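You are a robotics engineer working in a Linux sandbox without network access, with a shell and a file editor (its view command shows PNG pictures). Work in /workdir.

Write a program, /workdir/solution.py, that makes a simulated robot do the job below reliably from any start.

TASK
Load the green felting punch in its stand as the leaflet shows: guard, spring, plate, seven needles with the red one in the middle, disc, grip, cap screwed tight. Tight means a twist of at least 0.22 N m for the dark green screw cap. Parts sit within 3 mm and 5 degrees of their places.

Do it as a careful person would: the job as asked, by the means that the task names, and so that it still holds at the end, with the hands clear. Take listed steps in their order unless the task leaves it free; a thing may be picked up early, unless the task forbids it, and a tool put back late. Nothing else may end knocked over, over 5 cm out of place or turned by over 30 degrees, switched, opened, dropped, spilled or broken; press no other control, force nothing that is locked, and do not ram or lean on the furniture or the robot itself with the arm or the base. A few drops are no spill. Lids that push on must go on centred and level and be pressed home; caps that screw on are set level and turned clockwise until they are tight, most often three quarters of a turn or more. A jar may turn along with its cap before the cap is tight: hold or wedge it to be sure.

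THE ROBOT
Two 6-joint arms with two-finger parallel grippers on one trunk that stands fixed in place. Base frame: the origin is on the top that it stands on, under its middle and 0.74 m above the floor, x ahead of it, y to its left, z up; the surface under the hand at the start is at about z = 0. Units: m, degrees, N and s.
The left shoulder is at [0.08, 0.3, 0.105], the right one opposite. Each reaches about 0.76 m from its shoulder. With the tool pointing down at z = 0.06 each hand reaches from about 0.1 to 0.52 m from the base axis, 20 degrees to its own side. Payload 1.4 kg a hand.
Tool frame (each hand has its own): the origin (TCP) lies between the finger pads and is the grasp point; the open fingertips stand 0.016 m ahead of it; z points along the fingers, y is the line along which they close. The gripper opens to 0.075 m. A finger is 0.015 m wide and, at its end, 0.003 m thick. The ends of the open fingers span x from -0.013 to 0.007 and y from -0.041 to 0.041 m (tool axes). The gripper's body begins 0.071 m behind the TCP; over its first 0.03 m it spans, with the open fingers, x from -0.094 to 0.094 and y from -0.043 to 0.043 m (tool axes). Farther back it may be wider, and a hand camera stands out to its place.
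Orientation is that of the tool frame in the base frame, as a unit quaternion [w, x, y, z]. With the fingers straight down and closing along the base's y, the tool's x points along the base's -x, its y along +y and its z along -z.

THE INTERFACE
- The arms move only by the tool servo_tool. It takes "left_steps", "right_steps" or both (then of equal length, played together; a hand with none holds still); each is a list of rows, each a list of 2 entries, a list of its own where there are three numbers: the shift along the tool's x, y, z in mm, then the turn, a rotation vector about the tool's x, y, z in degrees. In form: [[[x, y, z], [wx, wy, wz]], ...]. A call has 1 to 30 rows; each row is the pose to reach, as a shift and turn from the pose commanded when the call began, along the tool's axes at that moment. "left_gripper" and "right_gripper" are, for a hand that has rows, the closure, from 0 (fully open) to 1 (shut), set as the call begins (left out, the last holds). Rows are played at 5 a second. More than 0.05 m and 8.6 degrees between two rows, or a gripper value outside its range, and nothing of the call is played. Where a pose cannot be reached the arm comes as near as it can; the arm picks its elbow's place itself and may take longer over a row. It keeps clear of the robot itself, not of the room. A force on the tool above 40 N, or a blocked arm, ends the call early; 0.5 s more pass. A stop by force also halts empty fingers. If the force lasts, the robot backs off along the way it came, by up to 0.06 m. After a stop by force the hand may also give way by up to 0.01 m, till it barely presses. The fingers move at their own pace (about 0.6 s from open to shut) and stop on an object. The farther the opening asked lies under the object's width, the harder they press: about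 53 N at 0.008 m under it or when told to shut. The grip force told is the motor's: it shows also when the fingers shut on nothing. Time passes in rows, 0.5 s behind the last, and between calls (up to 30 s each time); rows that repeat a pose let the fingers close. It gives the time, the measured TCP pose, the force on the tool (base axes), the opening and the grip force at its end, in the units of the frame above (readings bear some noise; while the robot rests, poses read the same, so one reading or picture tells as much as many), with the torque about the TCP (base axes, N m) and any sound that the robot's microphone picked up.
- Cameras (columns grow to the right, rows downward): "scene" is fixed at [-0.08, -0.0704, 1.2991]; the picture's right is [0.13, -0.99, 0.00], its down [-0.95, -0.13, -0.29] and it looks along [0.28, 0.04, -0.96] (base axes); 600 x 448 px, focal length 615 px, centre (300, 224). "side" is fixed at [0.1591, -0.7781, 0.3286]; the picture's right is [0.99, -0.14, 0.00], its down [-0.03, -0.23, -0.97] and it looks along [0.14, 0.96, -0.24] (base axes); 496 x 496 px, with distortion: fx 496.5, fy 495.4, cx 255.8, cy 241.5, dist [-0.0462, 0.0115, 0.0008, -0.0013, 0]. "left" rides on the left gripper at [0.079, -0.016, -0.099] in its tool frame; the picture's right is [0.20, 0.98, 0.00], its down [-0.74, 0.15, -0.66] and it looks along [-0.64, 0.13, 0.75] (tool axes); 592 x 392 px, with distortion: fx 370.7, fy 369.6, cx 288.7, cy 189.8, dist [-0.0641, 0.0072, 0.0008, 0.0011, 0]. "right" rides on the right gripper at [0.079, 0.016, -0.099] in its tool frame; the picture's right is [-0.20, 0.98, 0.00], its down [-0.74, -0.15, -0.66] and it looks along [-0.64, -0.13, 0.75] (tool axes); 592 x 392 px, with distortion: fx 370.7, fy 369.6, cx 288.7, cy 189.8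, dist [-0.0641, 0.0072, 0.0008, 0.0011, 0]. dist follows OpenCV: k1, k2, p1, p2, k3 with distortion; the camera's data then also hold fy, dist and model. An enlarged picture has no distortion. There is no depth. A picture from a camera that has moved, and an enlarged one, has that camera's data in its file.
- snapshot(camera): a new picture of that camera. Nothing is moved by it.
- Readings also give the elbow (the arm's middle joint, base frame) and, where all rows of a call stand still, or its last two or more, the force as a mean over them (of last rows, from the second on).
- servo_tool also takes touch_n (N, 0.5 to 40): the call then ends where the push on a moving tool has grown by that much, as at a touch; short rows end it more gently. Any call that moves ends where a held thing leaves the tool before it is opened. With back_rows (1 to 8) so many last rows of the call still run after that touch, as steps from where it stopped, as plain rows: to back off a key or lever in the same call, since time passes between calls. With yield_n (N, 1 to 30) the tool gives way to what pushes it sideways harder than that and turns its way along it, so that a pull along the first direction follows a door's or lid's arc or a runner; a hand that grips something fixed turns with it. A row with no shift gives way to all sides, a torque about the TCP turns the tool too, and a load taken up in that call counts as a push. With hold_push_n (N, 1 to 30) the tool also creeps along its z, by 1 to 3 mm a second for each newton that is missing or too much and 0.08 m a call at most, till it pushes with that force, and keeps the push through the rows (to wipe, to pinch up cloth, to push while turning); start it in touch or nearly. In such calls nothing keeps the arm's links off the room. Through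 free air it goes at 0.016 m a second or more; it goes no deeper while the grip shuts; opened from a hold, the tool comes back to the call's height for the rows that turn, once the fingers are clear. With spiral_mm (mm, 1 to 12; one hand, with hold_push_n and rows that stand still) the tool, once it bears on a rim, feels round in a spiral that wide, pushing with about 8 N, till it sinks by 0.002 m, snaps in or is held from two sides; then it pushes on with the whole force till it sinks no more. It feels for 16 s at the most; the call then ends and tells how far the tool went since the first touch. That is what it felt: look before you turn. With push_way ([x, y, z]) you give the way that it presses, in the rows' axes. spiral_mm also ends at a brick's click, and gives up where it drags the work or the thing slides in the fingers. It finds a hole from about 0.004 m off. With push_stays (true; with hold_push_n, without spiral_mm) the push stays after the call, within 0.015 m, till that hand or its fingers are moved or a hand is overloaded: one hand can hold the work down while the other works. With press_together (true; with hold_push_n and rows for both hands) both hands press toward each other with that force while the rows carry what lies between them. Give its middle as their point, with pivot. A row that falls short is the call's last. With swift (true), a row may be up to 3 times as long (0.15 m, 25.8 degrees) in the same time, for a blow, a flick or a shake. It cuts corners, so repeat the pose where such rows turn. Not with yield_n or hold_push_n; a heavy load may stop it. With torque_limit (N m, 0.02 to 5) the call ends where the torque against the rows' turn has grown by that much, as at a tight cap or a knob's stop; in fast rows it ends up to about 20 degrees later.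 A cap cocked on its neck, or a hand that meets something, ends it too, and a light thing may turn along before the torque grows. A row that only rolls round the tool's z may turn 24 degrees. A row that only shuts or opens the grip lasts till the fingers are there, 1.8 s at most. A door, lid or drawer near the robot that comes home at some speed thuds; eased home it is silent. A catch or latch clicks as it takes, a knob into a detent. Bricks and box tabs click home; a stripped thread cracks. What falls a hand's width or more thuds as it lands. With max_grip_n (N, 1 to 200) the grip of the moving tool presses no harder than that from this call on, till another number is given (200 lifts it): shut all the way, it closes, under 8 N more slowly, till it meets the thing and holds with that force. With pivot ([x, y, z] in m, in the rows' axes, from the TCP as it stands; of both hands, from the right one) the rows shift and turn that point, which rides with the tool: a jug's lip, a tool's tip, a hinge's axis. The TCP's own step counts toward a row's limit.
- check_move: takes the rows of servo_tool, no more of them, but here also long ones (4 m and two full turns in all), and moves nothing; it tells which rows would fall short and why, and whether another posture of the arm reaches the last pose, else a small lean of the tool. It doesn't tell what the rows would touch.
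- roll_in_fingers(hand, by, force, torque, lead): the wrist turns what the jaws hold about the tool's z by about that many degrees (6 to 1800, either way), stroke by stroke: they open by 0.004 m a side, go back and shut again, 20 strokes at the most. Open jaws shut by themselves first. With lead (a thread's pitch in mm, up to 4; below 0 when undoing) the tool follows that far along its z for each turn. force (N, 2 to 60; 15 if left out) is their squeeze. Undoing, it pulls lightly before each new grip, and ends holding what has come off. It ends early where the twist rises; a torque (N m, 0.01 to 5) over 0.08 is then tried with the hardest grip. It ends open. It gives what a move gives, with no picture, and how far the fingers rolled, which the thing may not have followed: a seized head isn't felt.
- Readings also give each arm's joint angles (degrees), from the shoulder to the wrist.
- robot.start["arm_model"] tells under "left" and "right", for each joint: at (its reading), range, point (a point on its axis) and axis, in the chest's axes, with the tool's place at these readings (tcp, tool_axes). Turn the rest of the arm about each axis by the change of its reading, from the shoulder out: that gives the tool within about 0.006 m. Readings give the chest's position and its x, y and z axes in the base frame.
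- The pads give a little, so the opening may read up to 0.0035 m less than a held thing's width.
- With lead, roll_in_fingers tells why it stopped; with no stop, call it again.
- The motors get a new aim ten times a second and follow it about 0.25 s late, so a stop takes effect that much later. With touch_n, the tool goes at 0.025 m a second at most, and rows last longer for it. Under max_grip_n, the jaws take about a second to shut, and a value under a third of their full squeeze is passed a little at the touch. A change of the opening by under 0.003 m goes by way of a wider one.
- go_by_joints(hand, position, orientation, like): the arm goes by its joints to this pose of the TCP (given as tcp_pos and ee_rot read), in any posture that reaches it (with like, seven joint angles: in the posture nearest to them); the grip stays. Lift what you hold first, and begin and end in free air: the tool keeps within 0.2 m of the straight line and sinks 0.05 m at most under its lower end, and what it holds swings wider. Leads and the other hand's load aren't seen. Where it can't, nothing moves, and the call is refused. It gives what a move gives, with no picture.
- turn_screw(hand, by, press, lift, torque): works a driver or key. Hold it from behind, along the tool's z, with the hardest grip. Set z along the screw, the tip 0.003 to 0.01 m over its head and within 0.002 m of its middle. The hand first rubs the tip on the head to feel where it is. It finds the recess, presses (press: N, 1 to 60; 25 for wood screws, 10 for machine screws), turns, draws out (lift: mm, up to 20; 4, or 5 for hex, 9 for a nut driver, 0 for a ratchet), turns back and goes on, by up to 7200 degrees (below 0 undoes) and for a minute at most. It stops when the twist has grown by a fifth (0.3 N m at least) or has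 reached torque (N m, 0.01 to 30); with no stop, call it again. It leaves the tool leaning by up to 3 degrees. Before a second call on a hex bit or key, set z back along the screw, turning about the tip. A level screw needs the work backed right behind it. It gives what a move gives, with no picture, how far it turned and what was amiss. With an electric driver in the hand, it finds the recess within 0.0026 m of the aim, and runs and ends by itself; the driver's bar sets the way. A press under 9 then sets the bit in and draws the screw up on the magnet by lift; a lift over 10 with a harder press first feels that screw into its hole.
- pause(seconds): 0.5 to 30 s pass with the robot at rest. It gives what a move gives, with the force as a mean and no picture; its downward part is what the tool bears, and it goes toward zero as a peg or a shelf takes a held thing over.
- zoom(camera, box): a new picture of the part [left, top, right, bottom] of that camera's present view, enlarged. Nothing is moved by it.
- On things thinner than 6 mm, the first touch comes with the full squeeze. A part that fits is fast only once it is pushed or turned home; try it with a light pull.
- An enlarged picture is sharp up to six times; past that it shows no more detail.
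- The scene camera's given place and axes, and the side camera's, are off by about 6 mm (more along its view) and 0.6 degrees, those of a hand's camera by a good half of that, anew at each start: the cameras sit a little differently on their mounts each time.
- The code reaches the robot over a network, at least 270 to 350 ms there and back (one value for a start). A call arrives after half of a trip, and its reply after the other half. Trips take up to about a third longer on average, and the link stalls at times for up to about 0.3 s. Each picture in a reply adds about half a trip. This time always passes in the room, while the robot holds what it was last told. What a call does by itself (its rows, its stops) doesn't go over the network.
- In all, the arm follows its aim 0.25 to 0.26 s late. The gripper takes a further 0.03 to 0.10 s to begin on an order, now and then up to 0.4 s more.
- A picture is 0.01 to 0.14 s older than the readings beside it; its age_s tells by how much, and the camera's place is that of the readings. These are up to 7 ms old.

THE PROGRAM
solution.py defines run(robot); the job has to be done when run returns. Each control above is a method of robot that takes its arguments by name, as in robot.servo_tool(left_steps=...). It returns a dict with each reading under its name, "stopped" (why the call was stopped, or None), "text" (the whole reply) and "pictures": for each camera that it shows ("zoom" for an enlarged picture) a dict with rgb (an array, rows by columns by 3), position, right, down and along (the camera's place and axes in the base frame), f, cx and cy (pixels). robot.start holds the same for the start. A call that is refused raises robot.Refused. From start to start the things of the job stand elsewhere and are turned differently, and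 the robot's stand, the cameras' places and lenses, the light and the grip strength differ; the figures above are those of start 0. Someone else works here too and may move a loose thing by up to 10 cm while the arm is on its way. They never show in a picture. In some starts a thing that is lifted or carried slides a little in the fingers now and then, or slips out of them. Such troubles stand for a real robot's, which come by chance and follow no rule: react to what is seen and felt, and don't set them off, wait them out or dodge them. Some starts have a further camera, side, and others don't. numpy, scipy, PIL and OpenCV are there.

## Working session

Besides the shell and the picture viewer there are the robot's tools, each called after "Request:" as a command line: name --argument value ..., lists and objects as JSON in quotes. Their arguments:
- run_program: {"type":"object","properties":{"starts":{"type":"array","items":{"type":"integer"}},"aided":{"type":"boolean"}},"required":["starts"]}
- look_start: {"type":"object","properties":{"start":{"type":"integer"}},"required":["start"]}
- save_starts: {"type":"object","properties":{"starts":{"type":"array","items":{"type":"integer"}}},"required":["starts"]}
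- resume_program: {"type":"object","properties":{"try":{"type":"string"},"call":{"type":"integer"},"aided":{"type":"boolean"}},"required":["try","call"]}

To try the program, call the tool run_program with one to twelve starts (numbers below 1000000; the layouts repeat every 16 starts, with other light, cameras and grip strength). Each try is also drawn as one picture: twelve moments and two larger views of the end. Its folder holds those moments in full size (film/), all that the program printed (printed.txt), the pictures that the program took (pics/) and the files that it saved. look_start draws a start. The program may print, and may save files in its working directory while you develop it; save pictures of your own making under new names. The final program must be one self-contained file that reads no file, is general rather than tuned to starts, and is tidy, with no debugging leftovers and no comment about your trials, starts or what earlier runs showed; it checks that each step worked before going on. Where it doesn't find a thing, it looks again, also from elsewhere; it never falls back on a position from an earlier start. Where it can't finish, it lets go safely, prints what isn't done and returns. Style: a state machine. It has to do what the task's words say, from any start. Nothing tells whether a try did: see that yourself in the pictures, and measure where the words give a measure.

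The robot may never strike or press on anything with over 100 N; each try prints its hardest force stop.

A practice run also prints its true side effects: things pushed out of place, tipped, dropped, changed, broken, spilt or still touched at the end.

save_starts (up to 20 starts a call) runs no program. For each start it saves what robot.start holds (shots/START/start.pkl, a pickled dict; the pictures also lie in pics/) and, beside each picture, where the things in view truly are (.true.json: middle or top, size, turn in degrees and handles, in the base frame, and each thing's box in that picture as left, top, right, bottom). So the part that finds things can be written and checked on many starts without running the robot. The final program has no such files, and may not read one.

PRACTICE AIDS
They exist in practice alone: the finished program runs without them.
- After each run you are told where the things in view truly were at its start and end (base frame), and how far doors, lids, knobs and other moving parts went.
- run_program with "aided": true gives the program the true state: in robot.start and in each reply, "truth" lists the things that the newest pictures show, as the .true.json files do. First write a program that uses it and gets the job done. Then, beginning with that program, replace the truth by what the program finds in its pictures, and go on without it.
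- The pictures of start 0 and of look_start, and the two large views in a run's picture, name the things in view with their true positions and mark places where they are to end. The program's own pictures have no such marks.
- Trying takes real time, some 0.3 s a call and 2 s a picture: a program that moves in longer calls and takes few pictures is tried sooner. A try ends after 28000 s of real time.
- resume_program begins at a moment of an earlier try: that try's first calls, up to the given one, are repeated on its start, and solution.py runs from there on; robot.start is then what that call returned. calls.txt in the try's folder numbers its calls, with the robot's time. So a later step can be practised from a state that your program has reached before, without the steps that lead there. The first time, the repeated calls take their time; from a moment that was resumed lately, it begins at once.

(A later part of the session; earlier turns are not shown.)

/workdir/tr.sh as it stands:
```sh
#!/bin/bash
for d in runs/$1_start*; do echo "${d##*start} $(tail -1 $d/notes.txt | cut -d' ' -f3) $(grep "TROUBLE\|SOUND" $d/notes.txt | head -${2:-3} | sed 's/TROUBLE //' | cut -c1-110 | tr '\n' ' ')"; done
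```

Request:
run_program --starts '[93,96,97,98,99,100,101,103,104,105,106,107]' --aided true

```text
start 93: the program ran to its end; ended at 1137 s after 783 calls; force stops 0; side effects: none; picture: runs/039_start93/film.png
truly, at the start (base frame, m): clear guard tube middle [0.236, 0.228, 0.018], turned 90.0 degrees; guard spring middle [0.213, 0.16, 0.012], turned -118.0 degrees; white needle plate middle [0.004, 0.114, 0.013], turned -178.0 degrees; red topped needle middle [0.334, 0.071, 0.047], turned 1.0 degrees; yellow topped needle middle [0.332, 0.191, 0.047], turned 1.0 degrees; yellow topped needle middle [0.333, 0.161, 0.047], turned 1.0 degrees; yellow topped needle middle [0.333, 0.131, 0.047], turned 1.0 degrees; yellow topped needle middle [0.333, 0.101, 0.047], turned 1.0 degrees; black pressure disc middle [0.079, -0.075, 0.007], turned 102.0 degrees; orange grip ring middle [0.207, -0.154, 0.01], turned -76.0 degrees; dark green screw cap middle [0.316, -0.192, 0.022], turned -158.0 degrees; mended teal t-shirt middle [0.499, -0.367, 0.033], its own corners (two of the hem, then the upper outer ends) [[0.401, -0.393, 0.002], [0.492, -0.405, 0.002], [0.572, -0.434, 0.003], [0.458, -0.298, 0.003]], the middle of its top edge [0.601, -0.333, 0.009], 22% lying open; punch leaflet middle [0.502, 0.105, 0.133], turned -88.0 degrees; beech needle rack middle [0.331, 0.101, 0.023], turned -89.0 degrees; folded teal t-shirt middle [0.243, -0.374, 0.03], turned -89.0 degrees; folded teal t-shirt middle [0.249, -0.369, 0.01], turned -91.0 degrees
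truly, at the end (base frame, m): clear guard tube middle [0.215, -0.03, 0.038], turned 31.0 degrees; guard spring middle [0.215, -0.03, 0.067], turned -156.0 degrees; white needle plate middle [0.214, -0.03, 0.093], turned -152.0 degrees; red topped needle middle [0.216, -0.032, 0.062], turned -62.0 degrees; yellow topped needle middle [0.223, -0.028, 0.062], turned -69.0 degrees; yellow topped needle middle [0.223, -0.037, 0.062], turned -76.0 degrees; yellow topped needle middle [0.216, -0.041, 0.062], turned -63.0 degrees; yellow topped needle middle [0.208, -0.036, 0.062], turned -66.0 degrees; black pressure disc middle [0.214, -0.03, 0.109], turned 77.0 degrees; orange grip ring middle [0.216, -0.03, 0.07], turned -90.0 degrees; dark green screw cap middle [0.215, -0.03, 0.102], turned -121.0 degrees; folded teal t-shirt middle [0.243, -0.374, 0.03], turned -89.0 degrees; folded teal t-shirt middle [0.249, -0.369, 0.01], turned -91.0 degrees; mended teal t-shirt middle [0.499, -0.367, 0.033], its own corners (two of the hem, then the upper outer ends) [[0.401, -0.393, 0.002], [0.492, -0.405, 0.002], [0.572, -0.434, 0.003], [0.458, -0.298, 0.003]], the middle of its top edge [0.601, -0.333, 0.009], 22% lying open; beech needle rack middle [0.333, 0.101, 0.023], turned -89.0 degrees; punch leaflet middle [0.502, 0.105, 0.133], turned -88.0 degrees

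start 96: the program ran to its end; ended at 1233 s after 805 calls; force stops 0; side effects: none; picture: runs/039_start96/film.png
truly, at the start (base frame, m): clear guard tube middle [0.395, 0.05, 0.018], turned -106.0 degrees; guard spring middle [0.127, 0.062, 0.012], turned -66.0 degrees; white needle plate middle [0.171, 0.214, 0.013], turned -75.0 degrees; red topped needle middle [0.318, 0.086, 0.047], turned -4.0 degrees; yellow topped needle middle [0.316, 0.056, 0.047], turned -4.0 degrees; yellow topped needle middle [0.313, 0.026, 0.047], turned -4.0 degrees; yellow topped needle middle [0.327, 0.206, 0.047], turned -4.0 degrees; yellow topped needle middle [0.325, 0.176, 0.047], turned -4.0 degrees; yellow topped needle middle [0.322, 0.146, 0.047], turned -4.0 degrees; yellow topped needle middle [0.32, 0.116, 0.047], turned -4.0 degrees; black pressure disc middle [0.386, -0.07, 0.007], turned 136.0 degrees; orange grip ring middle [0.265, -0.167, 0.01], turned -101.0 degrees; dark green screw cap middle [0.318, -0.26, 0.022], turned -25.0 degrees; folded teal t-shirt middle [0.293, -0.424, 0.03], turned -89.0 degrees; folded teal t-shirt middle [0.299, -0.419, 0.01], turned -91.0 degrees; beech needle rack middle [0.318, 0.116, 0.023], turned -94.0 degrees
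truly, at the end (base frame, m): clear guard tube middle [0.266, -0.08, 0.038], turned -132.0 degrees; guard spring middle [0.265, -0.081, 0.067], turned -51.0 degrees; white needle plate middle [0.266, -0.08, 0.093], turned -32.0 degrees; red topped needle middle [0.267, -0.082, 0.062], turned -64.0 degrees; yellow topped needle middle [0.259, -0.077, 0.062], turned -58.0 degrees; yellow topped needle middle [0.267, -0.068, 0.062], turned 50.0 degrees; yellow topped needle middle [0.275, -0.078, 0.062], turned -64.0 degrees; yellow topped needle middle [0.275, -0.087, 0.062], turned -64.0 degrees; yellow topped needle middle [0.267, -0.091, 0.062], turned -63.0 degrees; yellow topped needle middle [0.259, -0.086, 0.062], turned -67.0 degrees; black pressure disc middle [0.266, -0.08, 0.109], turned 139.0 degrees; orange grip ring middle [0.265, -0.08, 0.07], turned -132.0 degrees; dark green screw cap middle [0.265, -0.08, 0.102], turned 1.0 degrees; folded teal t-shirt middle [0.293, -0.424, 0.03], turned -89.0 degrees; folded teal t-shirt middle [0.299, -0.419, 0.01], turned -91.0 degrees; mended teal t-shirt middle [0.549, -0.417, 0.033], its own corners (two of the hem, then the upper outer ends) [[0.451, -0.443, 0.002], [0.542, -0.455, 0.002], [0.622, -0.484, 0.003], [0.508, -0.348, 0.003]], the middle of its top edge [0.651, -0.383, 0.009], 22% lying open

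start 97: the program ran to its end; ended at 1235 s after 788 calls; force stops 0; side effects: none; picture: runs/039_start97/film.png
truly, at the start (base frame, m): clear guard tube middle [0.138, -0.154, 0.018], turned -65.0 degrees; guard spring middle [0.267, 0.175, 0.012], turned -53.0 degrees; white needle plate middle [0.204, 0.316, 0.013], turned -54.0 degrees; red topped needle middle [0.393, 0.207, 0.047], turned 11.0 degrees; yellow topped needle middle [0.399, 0.178, 0.047], turned 11.0 degrees; yellow topped needle middle [0.371, 0.325, 0.047], turned 11.0 degrees; yellow topped needle middle [0.376, 0.296, 0.047], turned 11.0 degrees; yellow topped needle middle [0.382, 0.266, 0.047], turned 11.0 degrees; yellow topped needle middle [0.388, 0.237, 0.047], turned 11.0 degrees; black pressure disc middle [0.286, -0.114, 0.007], turned -72.0 degrees; orange grip ring middle [0.37, -0.115, 0.01], turned -105.0 degrees; dark green screw cap middle [0.133, 0.028, 0.022], turned 114.0 degrees; beech needle rack middle [0.385, 0.236, 0.023], turned -79.0 degrees; folded teal t-shirt middle [0.293, -0.324, 0.03], turned -89.0 degrees; folded teal t-shirt middle [0.299, -0.319, 0.01], turned -91.0 degrees; mended teal t-shirt middle [0.549, -0.317, 0.033], its own corners (two of the hem, then the upper outer ends) [[0.451, -0.343, 0.002], [0.542, -0.355, 0.002], [0.622, -0.384, 0.003], [0.508, -0.248, 0.003]], the middle of its top edge [0.651, -0.283, 0.009], 22% lying open
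truly, at the end (base frame, m): clear guard tube middle [0.265, 0.02, 0.038], turned -38.0 degrees; guard spring middle [0.265, 0.021, 0.067], turned -80.0 degrees; white needle plate middle [0.265, 0.021, 0.093], turned -152.0 degrees; red topped needle middle [0.266, 0.018, 0.062], turned -55.0 degrees; yellow topped needle middle [0.274, 0.014, 0.062], turned -57.0 degrees; yellow topped needle middle [0.258, 0.014, 0.062], turned -57.0 degrees; yellow topped needle middle [0.258, 0.023, 0.062], turned -57.0 degrees; yellow topped needle middle [0.266, 0.027, 0.062], turned -55.0 degrees; yellow topped needle middle [0.274, 0.023, 0.062], turned -62.0 degrees; black pressure disc middle [0.265, 0.021, 0.109], turned -59.0 degrees; orange grip ring middle [0.265, 0.021, 0.07], turned -104.0 degrees; dark green screw cap middle [0.265, 0.02, 0.102], turned 129.0 degrees; folded teal t-shirt middle [0.293, -0.324, 0.03], turned -89.0 degrees; folded teal t-shirt middle [0.299, -0.319, 0.01], turned -91.0 degrees; beech needle rack middle [0.389, 0.237, 0.023], turned -79.0 degrees; mended teal t-shirt middle [0.549, -0.317, 0.033], its own corners (two of the hem, then the upper outer ends) [[0.451, -0.343, 0.002], [0.542, -0.355, 0.002], [0.622, -0.384, 0.003], [0.508, -0.248, 0.003]], the middle of its top edge [0.651, -0.283, 0.009], 22% lying open

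start 98: the program ran to its end; ended at 1201 s after 807 calls; force stops 0; side effects: none; picture: runs/039_start98/film.png
truly, at the start (base frame, m): clear guard tube middle [0.068, 0.125, 0.018], turned 61.0 degrees; guard spring middle [0.165, 0.087, 0.012], turned -122.0 degrees; white needle plate middle [0.237, 0.305, 0.013], turned 40.0 degrees; black pressure disc middle [0.172, -0.013, 0.007], turned 178.0 degrees; orange grip ring middle [0.193, -0.204, 0.01], turned -86.0 degrees; dark green screw cap middle [0.374, -0.064, 0.022], turned 128.0 degrees; folded teal t-shirt middle [0.293, -0.424, 0.03], turned -89.0 degrees; folded teal t-shirt middle [0.299, -0.419, 0.01], turned -91.0 degrees; beech needle rack middle [0.336, 0.116, 0.023], turned -81.0 degrees; mended teal t-shirt middle [0.549, -0.417, 0.033], its own corners (two of the hem, then the upper outer ends) [[0.451, -0.443, 0.002], [0.542, -0.455, 0.002], [0.622, -0.484, 0.003], [0.508, -0.348, 0.003]], the middle of its top edge [0.651, -0.383, 0.009], 22% lying open; green punch barrel middle [0.265, -0.08, 0.07], turned -90.0 degrees; punch leaflet middle [0.547, 0.057, 0.133], turned -83.0 degrees
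truly, at the end (base frame, m): clear guard tube middle [0.265, -0.08, 0.038], turned 56.0 degrees; white needle plate middle [0.265, -0.08, 0.093], turned 28.0 degrees; black pressure disc middle [0.265, -0.08, 0.109], turned 146.0 degrees; orange grip ring middle [0.264, -0.08, 0.07], turned 11.0 degrees; dark green screw cap middle [0.265, -0.08, 0.102], turned 113.0 degrees; folded teal t-shirt middle [0.293, -0.424, 0.03], turned -89.0 degrees; folded teal t-shirt middle [0.299, -0.419, 0.01], turned -91.0 degrees; mended teal t-shirt middle [0.549, -0.417, 0.033], its own corners (two of the hem, then the upper outer ends) [[0.451, -0.443, 0.002], [0.542, -0.455, 0.002], [0.622, -0.484, 0.003], [0.508, -0.348, 0.003]], the middle of its top edge [0.651, -0.383, 0.009], 22% lying open; green punch barrel middle [0.265, -0.08, 0.07], turned -92.0 degrees; beech needle rack middle [0.339, 0.117, 0.023], turned -81.0 degrees

start 99: the program ran to its end; ended at 1200 s after 1063 calls; force stops 0; side effects: none; picture: runs/039_start99/film.png
truly, at the start (base frame, m): clear guard tube middle [0.194, 0.193, 0.018], turned -83.0 degrees; guard spring middle [0.188, 0.114, 0.012], turned -128.0 degrees; white needle plate middle [0.253, 0.206, 0.013], turned -9.0 degrees; yellow topped needle middle [0.338, 0.22, 0.047], turned -2.0 degrees; yellow topped needle middle [0.337, 0.19, 0.047], turned -2.0 degrees; black pressure disc middle [0.259, -0.19, 0.007], turned 130.0 degrees; orange grip ring middle [0.119, -0.12, 0.01], turned -69.0 degrees; dark green screw cap middle [0.197, 0.014, 0.022], turned 94.0 degrees; beech needle rack middle [0.333, 0.13, 0.023], turned -92.0 degrees; punch leaflet middle [0.509, 0.111, 0.133], turned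 -85.0 degrees; folded teal t-shirt middle [0.293, -0.424, 0.03], turned -89.0 degrees; folded teal t-shirt middle [0.299, -0.419, 0.01], turned -91.0 degrees; mended teal t-shirt middle [0.549, -0.417, 0.033], its own corners (two of the hem, then the upper outer ends) [[0.451, -0.443, 0.002], [0.542, -0.455, 0.002], [0.622, -0.484, 0.003], [0.508, -0.348, 0.003]], the middle of its top edge [0.651, -0.383, 0.009], 22% lying open; green punch barrel middle [0.265, -0.08, 0.07], turned -90.0 degrees
truly, at the end (base frame, m): clear guard tube middle [0.265, -0.08, 0.038], turned -134.0 degrees; white needle plate middle [0.265, -0.08, 0.093], turned -30.0 degrees; yellow topped needle middle [0.274, -0.087, 0.062], turned -62.0 degrees; yellow topped needle middle [0.266, -0.091, 0.062], turned -62.0 degrees; black pressure disc middle [0.264, -0.08, 0.109], turned 145.0 degrees; orange grip ring middle [0.027, -0.157, 0.01], turned -76.0 degrees; dark green screw cap middle [0.197, 0.014, 0.022], turned 94.0 degrees; folded teal t-shirt middle [0.293, -0.424, 0.03], turned -89.0 degrees; folded teal t-shirt middle [0.299, -0.419, 0.01], turned -91.0 degrees; mended teal t-shirt middle [0.549, -0.417, 0.033], its own corners (two of the hem, then the upper outer ends) [[0.451, -0.443, 0.002], [0.542, -0.455, 0.002], [0.622, -0.484, 0.003], [0.508, -0.348, 0.003]], the middle of its top edge [0.651, -0.383, 0.009], 22% lying open; beech needle rack middle [0.337, 0.131, 0.023], turned -92.0 degrees; green punch barrel middle [0.265, -0.08, 0.07], turned -90.0 degrees; punch leaflet middle [0.509, 0.111, 0.133], turned -85.0 degrees
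Not done: grip, cap, tightening the cap

start 100: the program ran to its end; ended at 866 s after 580 calls; force stops 0; side effects: none; picture: runs/039_start100/film.png
truly, at the start (base frame, m): clear guard tube middle [0.357, 0.227, 0.018], turned 75.0 degrees; guard spring middle [0.132, -0.011, 0.012], turned -98.0 degrees; white needle plate middle [0.177, 0.168, 0.013], turned -130.0 degrees; red topped needle middle [0.362, 0.017, 0.047], turned 25.0 degrees; yellow topped needle middle [0.375, -0.011, 0.047], turned 25.0 degrees; yellow topped needle middle [0.387, -0.038, 0.047], turned 25.0 degrees; yellow topped needle middle [0.312, 0.126, 0.047], turned 25.0 degrees; yellow topped needle middle [0.325, 0.098, 0.047], turned 25.0 degrees; yellow topped needle middle [0.337, 0.071, 0.047], turned 25.0 degrees; yellow topped needle middle [0.35, 0.044, 0.047], turned 25.0 degrees; black pressure disc middle [0.166, -0.194, 0.007], turned 81.0 degrees; orange grip ring middle [0.391, -0.289, 0.01], turned 47.0 degrees; dark green screw cap middle [0.376, -0.118, 0.022], turned 74.0 degrees; green punch barrel middle [0.265, -0.13, 0.07], turned -90.0 degrees; folded teal t-shirt middle [0.293, -0.474, 0.03], turned -89.0 degrees; folded teal t-shirt middle [0.299, -0.469, 0.01], turned -91.0 degrees
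truly, at the end (base frame, m): clear guard tube middle [0.264, -0.13, 0.038], turned 2.0 degrees; guard spring middle [0.265, -0.13, 0.067], turned -141.0 degrees; white needle plate middle [0.265, -0.13, 0.093], turned -150.0 degrees; red topped needle middle [0.266, -0.128, 0.062], turned 45.0 degrees; yellow topped needle middle [0.345, -0.038, 0.048], turned 13.0 degrees; yellow topped needle middle [0.355, -0.068, 0.048], turned 7.0 degrees; yellow topped needle middle [0.312, 0.107, 0.048], turned 13.0 degrees; yellow topped needle middle [0.318, 0.078, 0.048], turned 13.0 degrees; yellow topped needle middle [0.326, 0.05, 0.048], turned 14.0 degrees; yellow topped needle middle [0.332, 0.02, 0.047], turned 12.0 degrees; black pressure disc middle [0.166, -0.194, 0.007], turned 81.0 degrees; orange grip ring middle [0.391, -0.289, 0.01], turned 47.0 degrees; dark green screw cap middle [0.376, -0.118, 0.022], turned 74.0 degrees; folded teal t-shirt middle [0.293, -0.474, 0.03], turned -89.0 degrees; folded teal t-shirt middle [0.299, -0.469, 0.01], turned -91.0 degrees; mended teal t-shirt middle [0.549, -0.467, 0.033], its own corners (two of the hem, then the upper outer ends) [[0.451, -0.493, 0.002], [0.542, -0.505, 0.002], [0.622, -0.534, 0.003], [0.508, -0.398, 0.003]], the middle of its top edge [0.651, -0.433, 0.009], 22% lying open
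Not done: needle 1, needle 2, needle 3, needle 4, needle 5, needle 6, disc, grip, cap, tightening the cap

start 101: the program ran to its end; ended at 1184 s after 770 calls; force stops 0; side effects: none; picture: runs/039_start101/film.png
truly, at the start (base frame, m): clear guard tube middle [0.396, -0.073, 0.018], turned 10.0 degrees; guard spring middle [0.232, 0.099, 0.012], turned -87.0 degrees; white needle plate middle [0.228, 0.226, 0.013], turned 178.0 degrees; red topped needle middle [0.356, 0.054, 0.047], turned 4.0 degrees; yellow topped needle middle [0.358, 0.024, 0.047], turned 4.0 degrees; yellow topped needle middle [0.347, 0.174, 0.047], turned 4.0 degrees; yellow topped needle middle [0.349, 0.144, 0.047], turned 4.0 degrees; yellow topped needle middle [0.351, 0.114, 0.047], turned 4.0 degrees; yellow topped needle middle [0.354, 0.084, 0.047], turned 4.0 degrees; black pressure disc middle [0.25, -0.192, 0.007], turned -113.0 degrees; orange grip ring middle [0.173, -0.169, 0.01], turned -146.0 degrees; dark green screw cap middle [0.099, -0.081, 0.022], turned 102.0 degrees; folded teal t-shirt middle [0.293, -0.424, 0.03], turned -89.0 degrees; folded teal t-shirt middle [0.299, -0.419, 0.01], turned -91.0 degrees; mended teal t-shirt middle [0.549, -0.417, 0.033], its own corners (two of the hem, then the upper outer ends) [[0.451, -0.443, 0.002], [0.542, -0.455, 0.002], [0.622, -0.484, 0.003], [0.508, -0.348, 0.003]], the middle of its top edge [0.651, -0.383, 0.009], 22% lying open; beech needle rack middle [0.352, 0.084, 0.023], turned -86.0 degrees
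truly, at the end (base frame, m): clear guard tube middle [0.265, -0.08, 0.038], turned 16.0 degrees; guard spring middle [0.265, -0.079, 0.067], turned -93.0 degrees; red topped needle middle [0.266, -0.082, 0.062], turned -56.0 degrees; yellow topped needle middle [0.274, -0.079, 0.062], turned -63.0 degrees; yellow topped needle middle [0.266, -0.092, 0.062], turned -69.0 degrees; yellow topped needle middle [0.259, -0.086, 0.062], turned -46.0 degrees; yellow topped needle middle [0.258, -0.078, 0.062], turned -64.0 degrees; yellow topped needle middle [0.266, -0.073, 0.062], turned -69.0 degrees; black pressure disc middle [0.265, -0.08, 0.109], turned -104.0 degrees; orange grip ring middle [0.264, -0.08, 0.07], turned -132.0 degrees; dark green screw cap middle [0.265, -0.08, 0.102], turned 56.0 degrees; folded teal t-shirt middle [0.293, -0.424, 0.03], turned -89.0 degrees; folded teal t-shirt middle [0.299, -0.419, 0.01], turned -91.0 degrees; mended teal t-shirt middle [0.549, -0.417, 0.033], its own corners (two of the hem, then the upper outer ends) [[0.451, -0.443, 0.002], [0.542, -0.455, 0.002], [0.622, -0.484, 0.003], [0.508, -0.348, 0.003]], the middle of its top edge [0.651, -0.383, 0.009], 22% lying open; green punch barrel middle [0.265, -0.08, 0.07], turned -92.0 degrees; beech needle rack middle [0.353, 0.084, 0.023], turned -86.0 degrees

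start 103: the program ran to its end; ended at 1301 s after 848 calls; force stops 0; side effects: none; picture: runs/039_start103/film.png
truly, at the start (base frame, m): clear guard tube middle [0.356, -0.137, 0.018], turned 21.0 degrees; guard spring middle [0.216, 0.058, 0.012], turned -75.0 degrees; white needle plate middle [0.256, 0.243, 0.013], turned 115.0 degrees; red topped needle middle [0.36, 0.105, 0.047], turned -20.0 degrees; yellow topped needle middle [0.35, 0.076, 0.047], turned -20.0 degrees; yellow topped needle middle [0.339, 0.048, 0.047], turned -20.0 degrees; yellow topped needle middle [0.402, 0.217, 0.047], turned -20.0 degrees; yellow topped needle middle [0.391, 0.189, 0.047], turned -20.0 degrees; yellow topped needle middle [0.381, 0.161, 0.047], turned -20.0 degrees; yellow topped needle middle [0.37, 0.133, 0.047], turned -20.0 degrees; black pressure disc middle [0.394, -0.043, 0.007], turned -41.0 degrees; orange grip ring middle [0.123, -0.084, 0.01], turned 54.0 degrees; dark green screw cap middle [0.244, -0.236, 0.022], turned 101.0 degrees; beech needle rack middle [0.368, 0.133, 0.023], turned -110.0 degrees; folded teal t-shirt middle [0.293, -0.424, 0.03], turned -89.0 degrees; folded teal t-shirt middle [0.299, -0.419, 0.01], turned -91.0 degrees
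truly, at the end (base frame, m): clear guard tube middle [0.266, -0.079, 0.038], turned 30.0 degrees; guard spring middle [0.265, -0.08, 0.067], turned -77.0 degrees; white needle plate middle [0.265, -0.08, 0.093], turned 28.0 degrees; red topped needle middle [0.266, -0.082, 0.062], turned -63.0 degrees; yellow topped needle middle [0.274, -0.078, 0.062], turned -62.0 degrees; yellow topped needle middle [0.273, -0.087, 0.062], turned -78.0 degrees; yellow topped needle middle [0.266, -0.091, 0.062], turned -65.0 degrees; yellow topped needle middle [0.258, -0.086, 0.062], turned -58.0 degrees; yellow topped needle middle [0.259, -0.077, 0.062], turned -43.0 degrees; yellow topped needle middle [0.266, -0.073, 0.062], turned -64.0 degrees; black pressure disc middle [0.265, -0.08, 0.109], turned -49.0 degrees; orange grip ring middle [0.265, -0.08, 0.07], turned 40.0 degrees; dark green screw cap middle [0.265, -0.08, 0.102], turned 128.0 degrees; folded teal t-shirt middle [0.293, -0.424, 0.03], turned -89.0 degrees; folded teal t-shirt middle [0.299, -0.419, 0.01], turned -91.0 degrees; mended teal t-shirt middle [0.549, -0.417, 0.033], its own corners (two of the hem, then the upper outer ends) [[0.451, -0.443, 0.002], [0.542, -0.455, 0.002], [0.622, -0.484, 0.003], [0.508, -0.348, 0.003]], the middle of its top edge [0.651, -0.383, 0.009], 22% lying open

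start 104: the program ran to its end; ended at 1208 s after 792 calls; force stops 0; side effects: none; picture: runs/039_start104/film.png
truly, at the start (base frame, m): clear guard tube middle [0.158, -0.126, 0.018], turned 1.0 degrees; guard spring middle [0.245, 0.095, 0.012], turned 167.0 degrees; white needle plate middle [0.181, 0.246, 0.013], turned 12.0 degrees; red topped needle middle [0.361, 0.122, 0.047], turned -21.0 degrees; yellow topped needle middle [0.35, 0.095, 0.047], turned -21.0 degrees; yellow topped needle middle [0.339, 0.067, 0.047], turned -21.0 degrees; yellow topped needle middle [0.404, 0.234, 0.047], turned -21.0 degrees; yellow topped needle middle [0.393, 0.206, 0.047], turned -21.0 degrees; yellow topped needle middle [0.382, 0.178, 0.047], turned -21.0 degrees; yellow topped needle middle [0.371, 0.15, 0.047], turned -21.0 degrees; black pressure disc middle [0.383, -0.007, 0.007], turned -50.0 degrees; orange grip ring middle [0.389, -0.122, 0.01], turned -158.0 degrees; dark green screw cap middle [0.194, -0.02, 0.022], turned -178.0 degrees; beech needle rack middle [0.369, 0.151, 0.023], turned -111.0 degrees; folded teal t-shirt middle [0.293, -0.424, 0.03], turned -89.0 degrees; folded teal t-shirt middle [0.299, -0.419, 0.01], turned -91.0 degrees
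truly, at the end (base frame, m): clear guard tube middle [0.264, -0.08, 0.038], turned -2.0 degrees; guard spring middle [0.266, -0.08, 0.067], turned 153.0 degrees; white needle plate middle [0.264, -0.08, 0.093], turned -31.0 degrees; red topped needle middle [0.265, -0.083, 0.062], turned -65.0 degrees; yellow topped needle middle [0.273, -0.078, 0.062], turned -64.0 degrees; yellow topped needle middle [0.273, -0.087, 0.062], turned -72.0 degrees; yellow topped needle middle [0.265, -0.092, 0.062], turned -67.0 degrees; yellow topped needle middle [0.257, -0.087, 0.062], turned -68.0 degrees; yellow topped needle middle [0.258, -0.078, 0.062], turned -65.0 degrees; yellow topped needle middle [0.265, -0.074, 0.062], turned -69.0 degrees; black pressure disc middle [0.264, -0.08, 0.109], turned -76.0 degrees; orange grip ring middle [0.265, -0.079, 0.07], turned -143.0 degrees; dark green screw cap middle [0.265, -0.08, 0.102], turned -179.0 degrees; folded teal t-shirt middle [0.293, -0.424, 0.03], turned -89.0 degrees; folded teal t-shirt middle [0.299, -0.419, 0.01], turned -91.0 degrees; mended teal t-shirt middle [0.549, -0.417, 0.033], its own corners (two of the hem, then the upper outer ends) [[0.451, -0.443, 0.002], [0.542, -0.455, 0.002], [0.622, -0.484, 0.003], [0.508, -0.348, 0.003]], the middle of its top edge [0.651, -0.383, 0.009], 22% lying open

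start 105: the program ran to its end; ended at 760 s after 510 calls; force stops 0; side effects: gp rack tipped; picture: runs/039_start105/film.png
truly, at the start (base frame, m): clear guard tube middle [0.357, 0.163, 0.018], turned 157.0 degrees; guard spring middle [0.157, 0.13, 0.012], turned -52.0 degrees; white needle plate middle [0.237, 0.362, 0.013], turned -84.0 degrees; yellow topped needle middle [0.282, 0.075, 0.047], turned 0.0 degrees; black pressure disc middle [0.306, -0.184, 0.007], turned -81.0 degrees; orange grip ring middle [0.174, -0.19, 0.01], turned -111.0 degrees; dark green screw cap middle [0.28, -0.116, 0.022], turned -123.0 degrees; mended teal t-shirt middle [0.499, -0.367, 0.033], its own corners (two of the hem, then the upper outer ends) [[0.401, -0.393, 0.002], [0.492, -0.405, 0.002], [0.572, -0.434, 0.003], [0.458, -0.298, 0.003]], the middle of its top edge [0.601, -0.333, 0.009], 22% lying open; folded teal t-shirt middle [0.243, -0.374, 0.03], turned -89.0 degrees; beech needle rack middle [0.28, 0.165, 0.023], turned -90.0 degrees; folded teal t-shirt middle [0.249, -0.369, 0.01], turned -91.0 degrees; punch leaflet middle [0.531, -0.003, 0.133], turned -95.0 degrees; green punch barrel middle [0.215, -0.03, 0.07], turned -90.0 degrees; light switch rocker middle [0.686, 0.35, 0.453], turned to 7.0 degrees (shut -7.0, open 7.0)
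truly, at the end (base frame, m): clear guard tube middle [0.215, -0.03, 0.038], turned 128.0 degrees; guard spring middle [0.215, -0.03, 0.067], turned -28.0 degrees; white needle plate middle [0.215, -0.03, 0.093], turned 150.0 degrees; yellow topped needle middle [0.113, -0.189, 0.036], turned -46.0 degrees; yellow topped needle middle [0.146, -0.186, 0.037], turned -3.0 degrees; yellow topped needle middle [0.049, -0.196, 0.032], turned 170.0 degrees; black pressure disc middle [0.306, -0.184, 0.007], turned -81.0 degrees; orange grip ring middle [0.174, -0.19, 0.01], turned -111.0 degrees; dark green screw cap middle [0.28, -0.116, 0.022], turned -123.0 degrees; folded teal t-shirt middle [0.243, -0.374, 0.03], turned -89.0 degrees; folded teal t-shirt middle [0.249, -0.369, 0.01], turned -91.0 degrees; mended teal t-shirt middle [0.499, -0.367, 0.033], its own corners (two of the hem, then the upper outer ends) [[0.401, -0.393, 0.002], [0.492, -0.405, 0.002], [0.572, -0.434, 0.003], [0.458, -0.298, 0.003]], the middle of its top edge [0.601, -0.333, 0.009], 22% lying open; beech needle rack middle [0.058, -0.14, 0.03], turned -5.0 degrees
truly, parts that move: light switch rocker turns from -7 (shut) to 7 (open) degrees: 7 at the start, 7 to 7 on the way, 7 at the end
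Not done: needle 1, needle 2, needle 3, needle 4, needle 5, needle 6, disc, grip, cap, tightening the cap

start 106: the program ran to its end; ended at 1288 s after 855 calls; force stops 0; side effects: none; picture: runs/039_start106/film.png
truly, at the start (base frame, m): clear guard tube middle [0.01, 0.112, 0.018], turned -144.0 degrees; guard spring middle [0.134, 0.027, 0.012], turned -120.0 degrees; white needle plate middle [0.165, 0.226, 0.013], turned 70.0 degrees; black pressure disc middle [0.138, -0.303, 0.007], turned 100.0 degrees; orange grip ring middle [0.322, -0.242, 0.01], turned -22.0 degrees; dark green screw cap middle [0.138, -0.119, 0.022], turned 116.0 degrees; mended teal t-shirt middle [0.499, -0.467, 0.033], its own corners (two of the hem, then the upper outer ends) [[0.401, -0.493, 0.002], [0.492, -0.505, 0.002], [0.572, -0.534, 0.003], [0.458, -0.398, 0.003]], the middle of its top edge [0.601, -0.433, 0.009], 22% lying open; green punch barrel middle [0.215, -0.13, 0.07], turned -90.0 degrees; folded teal t-shirt middle [0.243, -0.474, 0.03], turned -89.0 degrees; folded teal t-shirt middle [0.249, -0.469, 0.01], turned -91.0 degrees; punch leaflet middle [0.498, -0.008, 0.133], turned -81.0 degrees; beech needle rack middle [0.307, 0.004, 0.023], turned -87.0 degrees; light switch rocker middle [0.686, 0.25, 0.453], turned to 7.0 degrees (shut -7.0, open 7.0)
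truly, at the end (base frame, m): clear guard tube middle [0.215, -0.13, 0.038], turned -144.0 degrees; guard spring middle [0.214, -0.13, 0.067], turned -119.0 degrees; white needle plate middle [0.215, -0.129, 0.093], turned 29.0 degrees; black pressure disc middle [0.215, -0.129, 0.109], turned -166.0 degrees; orange grip ring middle [0.214, -0.13, 0.07], turned 15.0 degrees; dark green screw cap middle [0.215, -0.13, 0.102], turned 144.0 degrees; folded teal t-shirt middle [0.243, -0.474, 0.03], turned -89.0 degrees; folded teal t-shirt middle [0.249, -0.469, 0.01], turned -91.0 degrees; mended teal t-shirt middle [0.499, -0.467, 0.033], its own corners (two of the hem, then the upper outer ends) [[0.401, -0.493, 0.002], [0.492, -0.505, 0.002], [0.572, -0.534, 0.003], [0.458, -0.398, 0.003]], the middle of its top edge [0.601, -0.433, 0.009], 22% lying open; green punch barrel middle [0.215, -0.13, 0.07], turned -91.0 degrees
truly, parts that move: light switch rocker turns from -7 (shut) to 7 (open) degrees: 7 at the start, 7 to 7 on the way, 7 at the end

start 107: the program ran to its end; ended at 1287 s after 875 calls; force stops 0; side effects: none; picture: runs/039_start107/film.png
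truly, at the start (base frame, m): clear guard tube middle [0.1, -0.047, 0.018], turned -145.0 degrees; guard spring middle [0.225, 0.115, 0.012], turned -113.0 degrees; white needle plate middle [0.196, 0.28, 0.013], turned 77.0 degrees; black pressure disc middle [0.308, -0.24, 0.007], turned -166.0 degrees; orange grip ring middle [0.35, -0.139, 0.01], turned 70.0 degrees; dark green screw cap middle [0.146, -0.22, 0.022], turned 93.0 degrees; folded teal t-shirt middle [0.293, -0.424, 0.03], turned -89.0 degrees; folded teal t-shirt middle [0.299, -0.419, 0.01], turned -91.0 degrees; beech needle rack middle [0.343, 0.118, 0.023], turned -77.0 degrees; mended teal t-shirt middle [0.549, -0.417, 0.033], its own corners (two of the hem, then the upper outer ends) [[0.451, -0.443, 0.002], [0.542, -0.455, 0.002], [0.622, -0.484, 0.003], [0.508, -0.348, 0.003]], the middle of its top edge [0.651, -0.383, 0.009], 22% lying open; green punch barrel middle [0.265, -0.08, 0.07], turned -90.0 degrees; punch leaflet middle [0.561, 0.023, 0.133], turned -95.0 degrees
truly, at the end (base frame, m): clear guard tube middle [0.266, -0.08, 0.038], turned 180.0 degrees; guard spring middle [0.266, -0.08, 0.067], turned -125.0 degrees; white needle plate middle [0.265, -0.079, 0.093], turned 87.0 degrees; black pressure disc middle [0.265, -0.079, 0.109], turned -165.0 degrees; orange grip ring middle [0.264, -0.08, 0.07], turned 87.0 degrees; dark green screw cap middle [0.265, -0.08, 0.102], turned 135.0 degrees; folded teal t-shirt middle [0.293, -0.424, 0.03], turned -89.0 degrees; folded teal t-shirt middle [0.299, -0.419, 0.01], turned -91.0 degrees; mended teal t-shirt middle [0.549, -0.417, 0.033], its own corners (two of the hem, then the upper outer ends) [[0.451, -0.443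, 0.002], [0.542, -0.455, 0.002], [0.622, -0.484, 0.003], [0.508, -0.348, 0.003]], the middle of its top edge [0.651, -0.383, 0.009], 22% lying open; beech needle rack middle [0.339, 0.131, 0.023], turned -104.0 degrees; green punch barrel middle [0.265, -0.08, 0.07], turned -92.0 degrees
```

```bash
cd /workdir; ./tr.sh 039 | cut -c1-200
```

```text
100 1268.84 [150] insert the spring does not go in [180] insert the spring does not go in [359] draw the needle 1 sticks in the rack 
101 2945.6 
103 3052.83 [578] insert the grip does not go in [599] insert the grip does not go in 
104 2982.86 [153] retake the jaws have not got hold of the spring 
105 1096.3 [271] draw the needle 1 sticks in the rack [311] draw the needle 1 sticks in the rack [356] draw the needle 1 sticks in the rack 
106 3249.62 
107 2831.43 [203] draw the red needle sticks in the rack [243] draw the red needle sticks in the rack [283] draw the red needle sticks in the rack 
93 2508.6 
96 2980.59 
97 3039.18 [507] pick the grip is not where it was 
98 3008.34 
99 2117.25 [494] pick the grip is not where it was [656] pick no hand can take the grip [802] pick no hand can take the grip 
```

```bash
cd /workdir && ls && ls runs 2>/dev/null | tail -30; cat n.sh; wc src/*.py
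```

```text
BODY.pkl
BODYF.pkl
JAM.pkl
O.pkl
P.pkl
PL.pkl
Q2.pkl
RK.pkl
RL.pkl
S.pkl
SC.pkl
__pycache__
a1.py
a10.py
a11.py
a12.py
a13.py
a14.py
a15.py
a16.py
a17.py
a18.py
a19.py
a2.py
a3.py
a4.py
a5.py
a6.py
a7.py
a8.py
a9.py
an_bite.py
an_body.py
an_body2.py
an_ch.py
an_disc.py
an_jam.py
an_k.py
an_off.py
an_pl.py
an_press.py
an_pulse.py
an_pulse2.py
an_q.py
an_q2.py
an_reach.py
an_reg.py
an_scan.py
an_scan2.py
an_scan3.py
an_sl.py
an_sl2.py
an_slide.py
an_spot.py
an_spot2.py
an_tilt.py
an_trueslide.py
an_wrap.py
dims.py
disc_rows.pkl
ed.py
exp
fake.py
final.sh
fk.sh
lib.py
mk.sh
mkpl.py
mont.py
n.sh
old
pics
runs
s1.py
s2.py
s3.py
s4.py
s5.py
s6.py
s7.py
s8.py
s9.py
scan.pkl
shots
solution.py
src
start0
t.py
t1.py
t10.py
t11.py
t2.out
t2.py
t3.py
t4.py
t5.py
t6.py
t7.py
t8.py
t9.py
tm.py
tr.sh
tt.py
v
033_start95
034_start95
035_start102
036_start86
036_start88
036_start93
037_start102
037_start33
037_start34
037_start35
037_start38
037_start44
037_start50
037_start95
038_start102
038_start44
038_start50
038_start95
039_start100
039_start101
039_start103
039_start104
039_start105
039_start106
039_start107
039_start93
039_start96
039_start97
039_start98
039_start99
#!/bin/bash
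# n.sh run from to [pattern to drop]
awk -v a=$2 -v b=$3 '{n=substr($1,2,length($1)-2)+0; if(n>=a&&n<=b)print}' runs/$1/notes.txt | grep -v "${4:-trim\|register\|choose}" | sed -E 's/ +/ /g; s/\[ /[/g; s/ \]/]/g' | cut -c1-${5:-170}
   375   2557  20511 src/arm.py
    66    482   4354 src/dev.py
     7     67    348 src/head.py
   832   5552  46618 src/job.py
   156    650   5500 src/kin.py
   134    929   7088 src/scene.py
   102    754   5376 src/shapes.py
   374   2327  18016 src/vis.py
  2046  13318 107811 total
```

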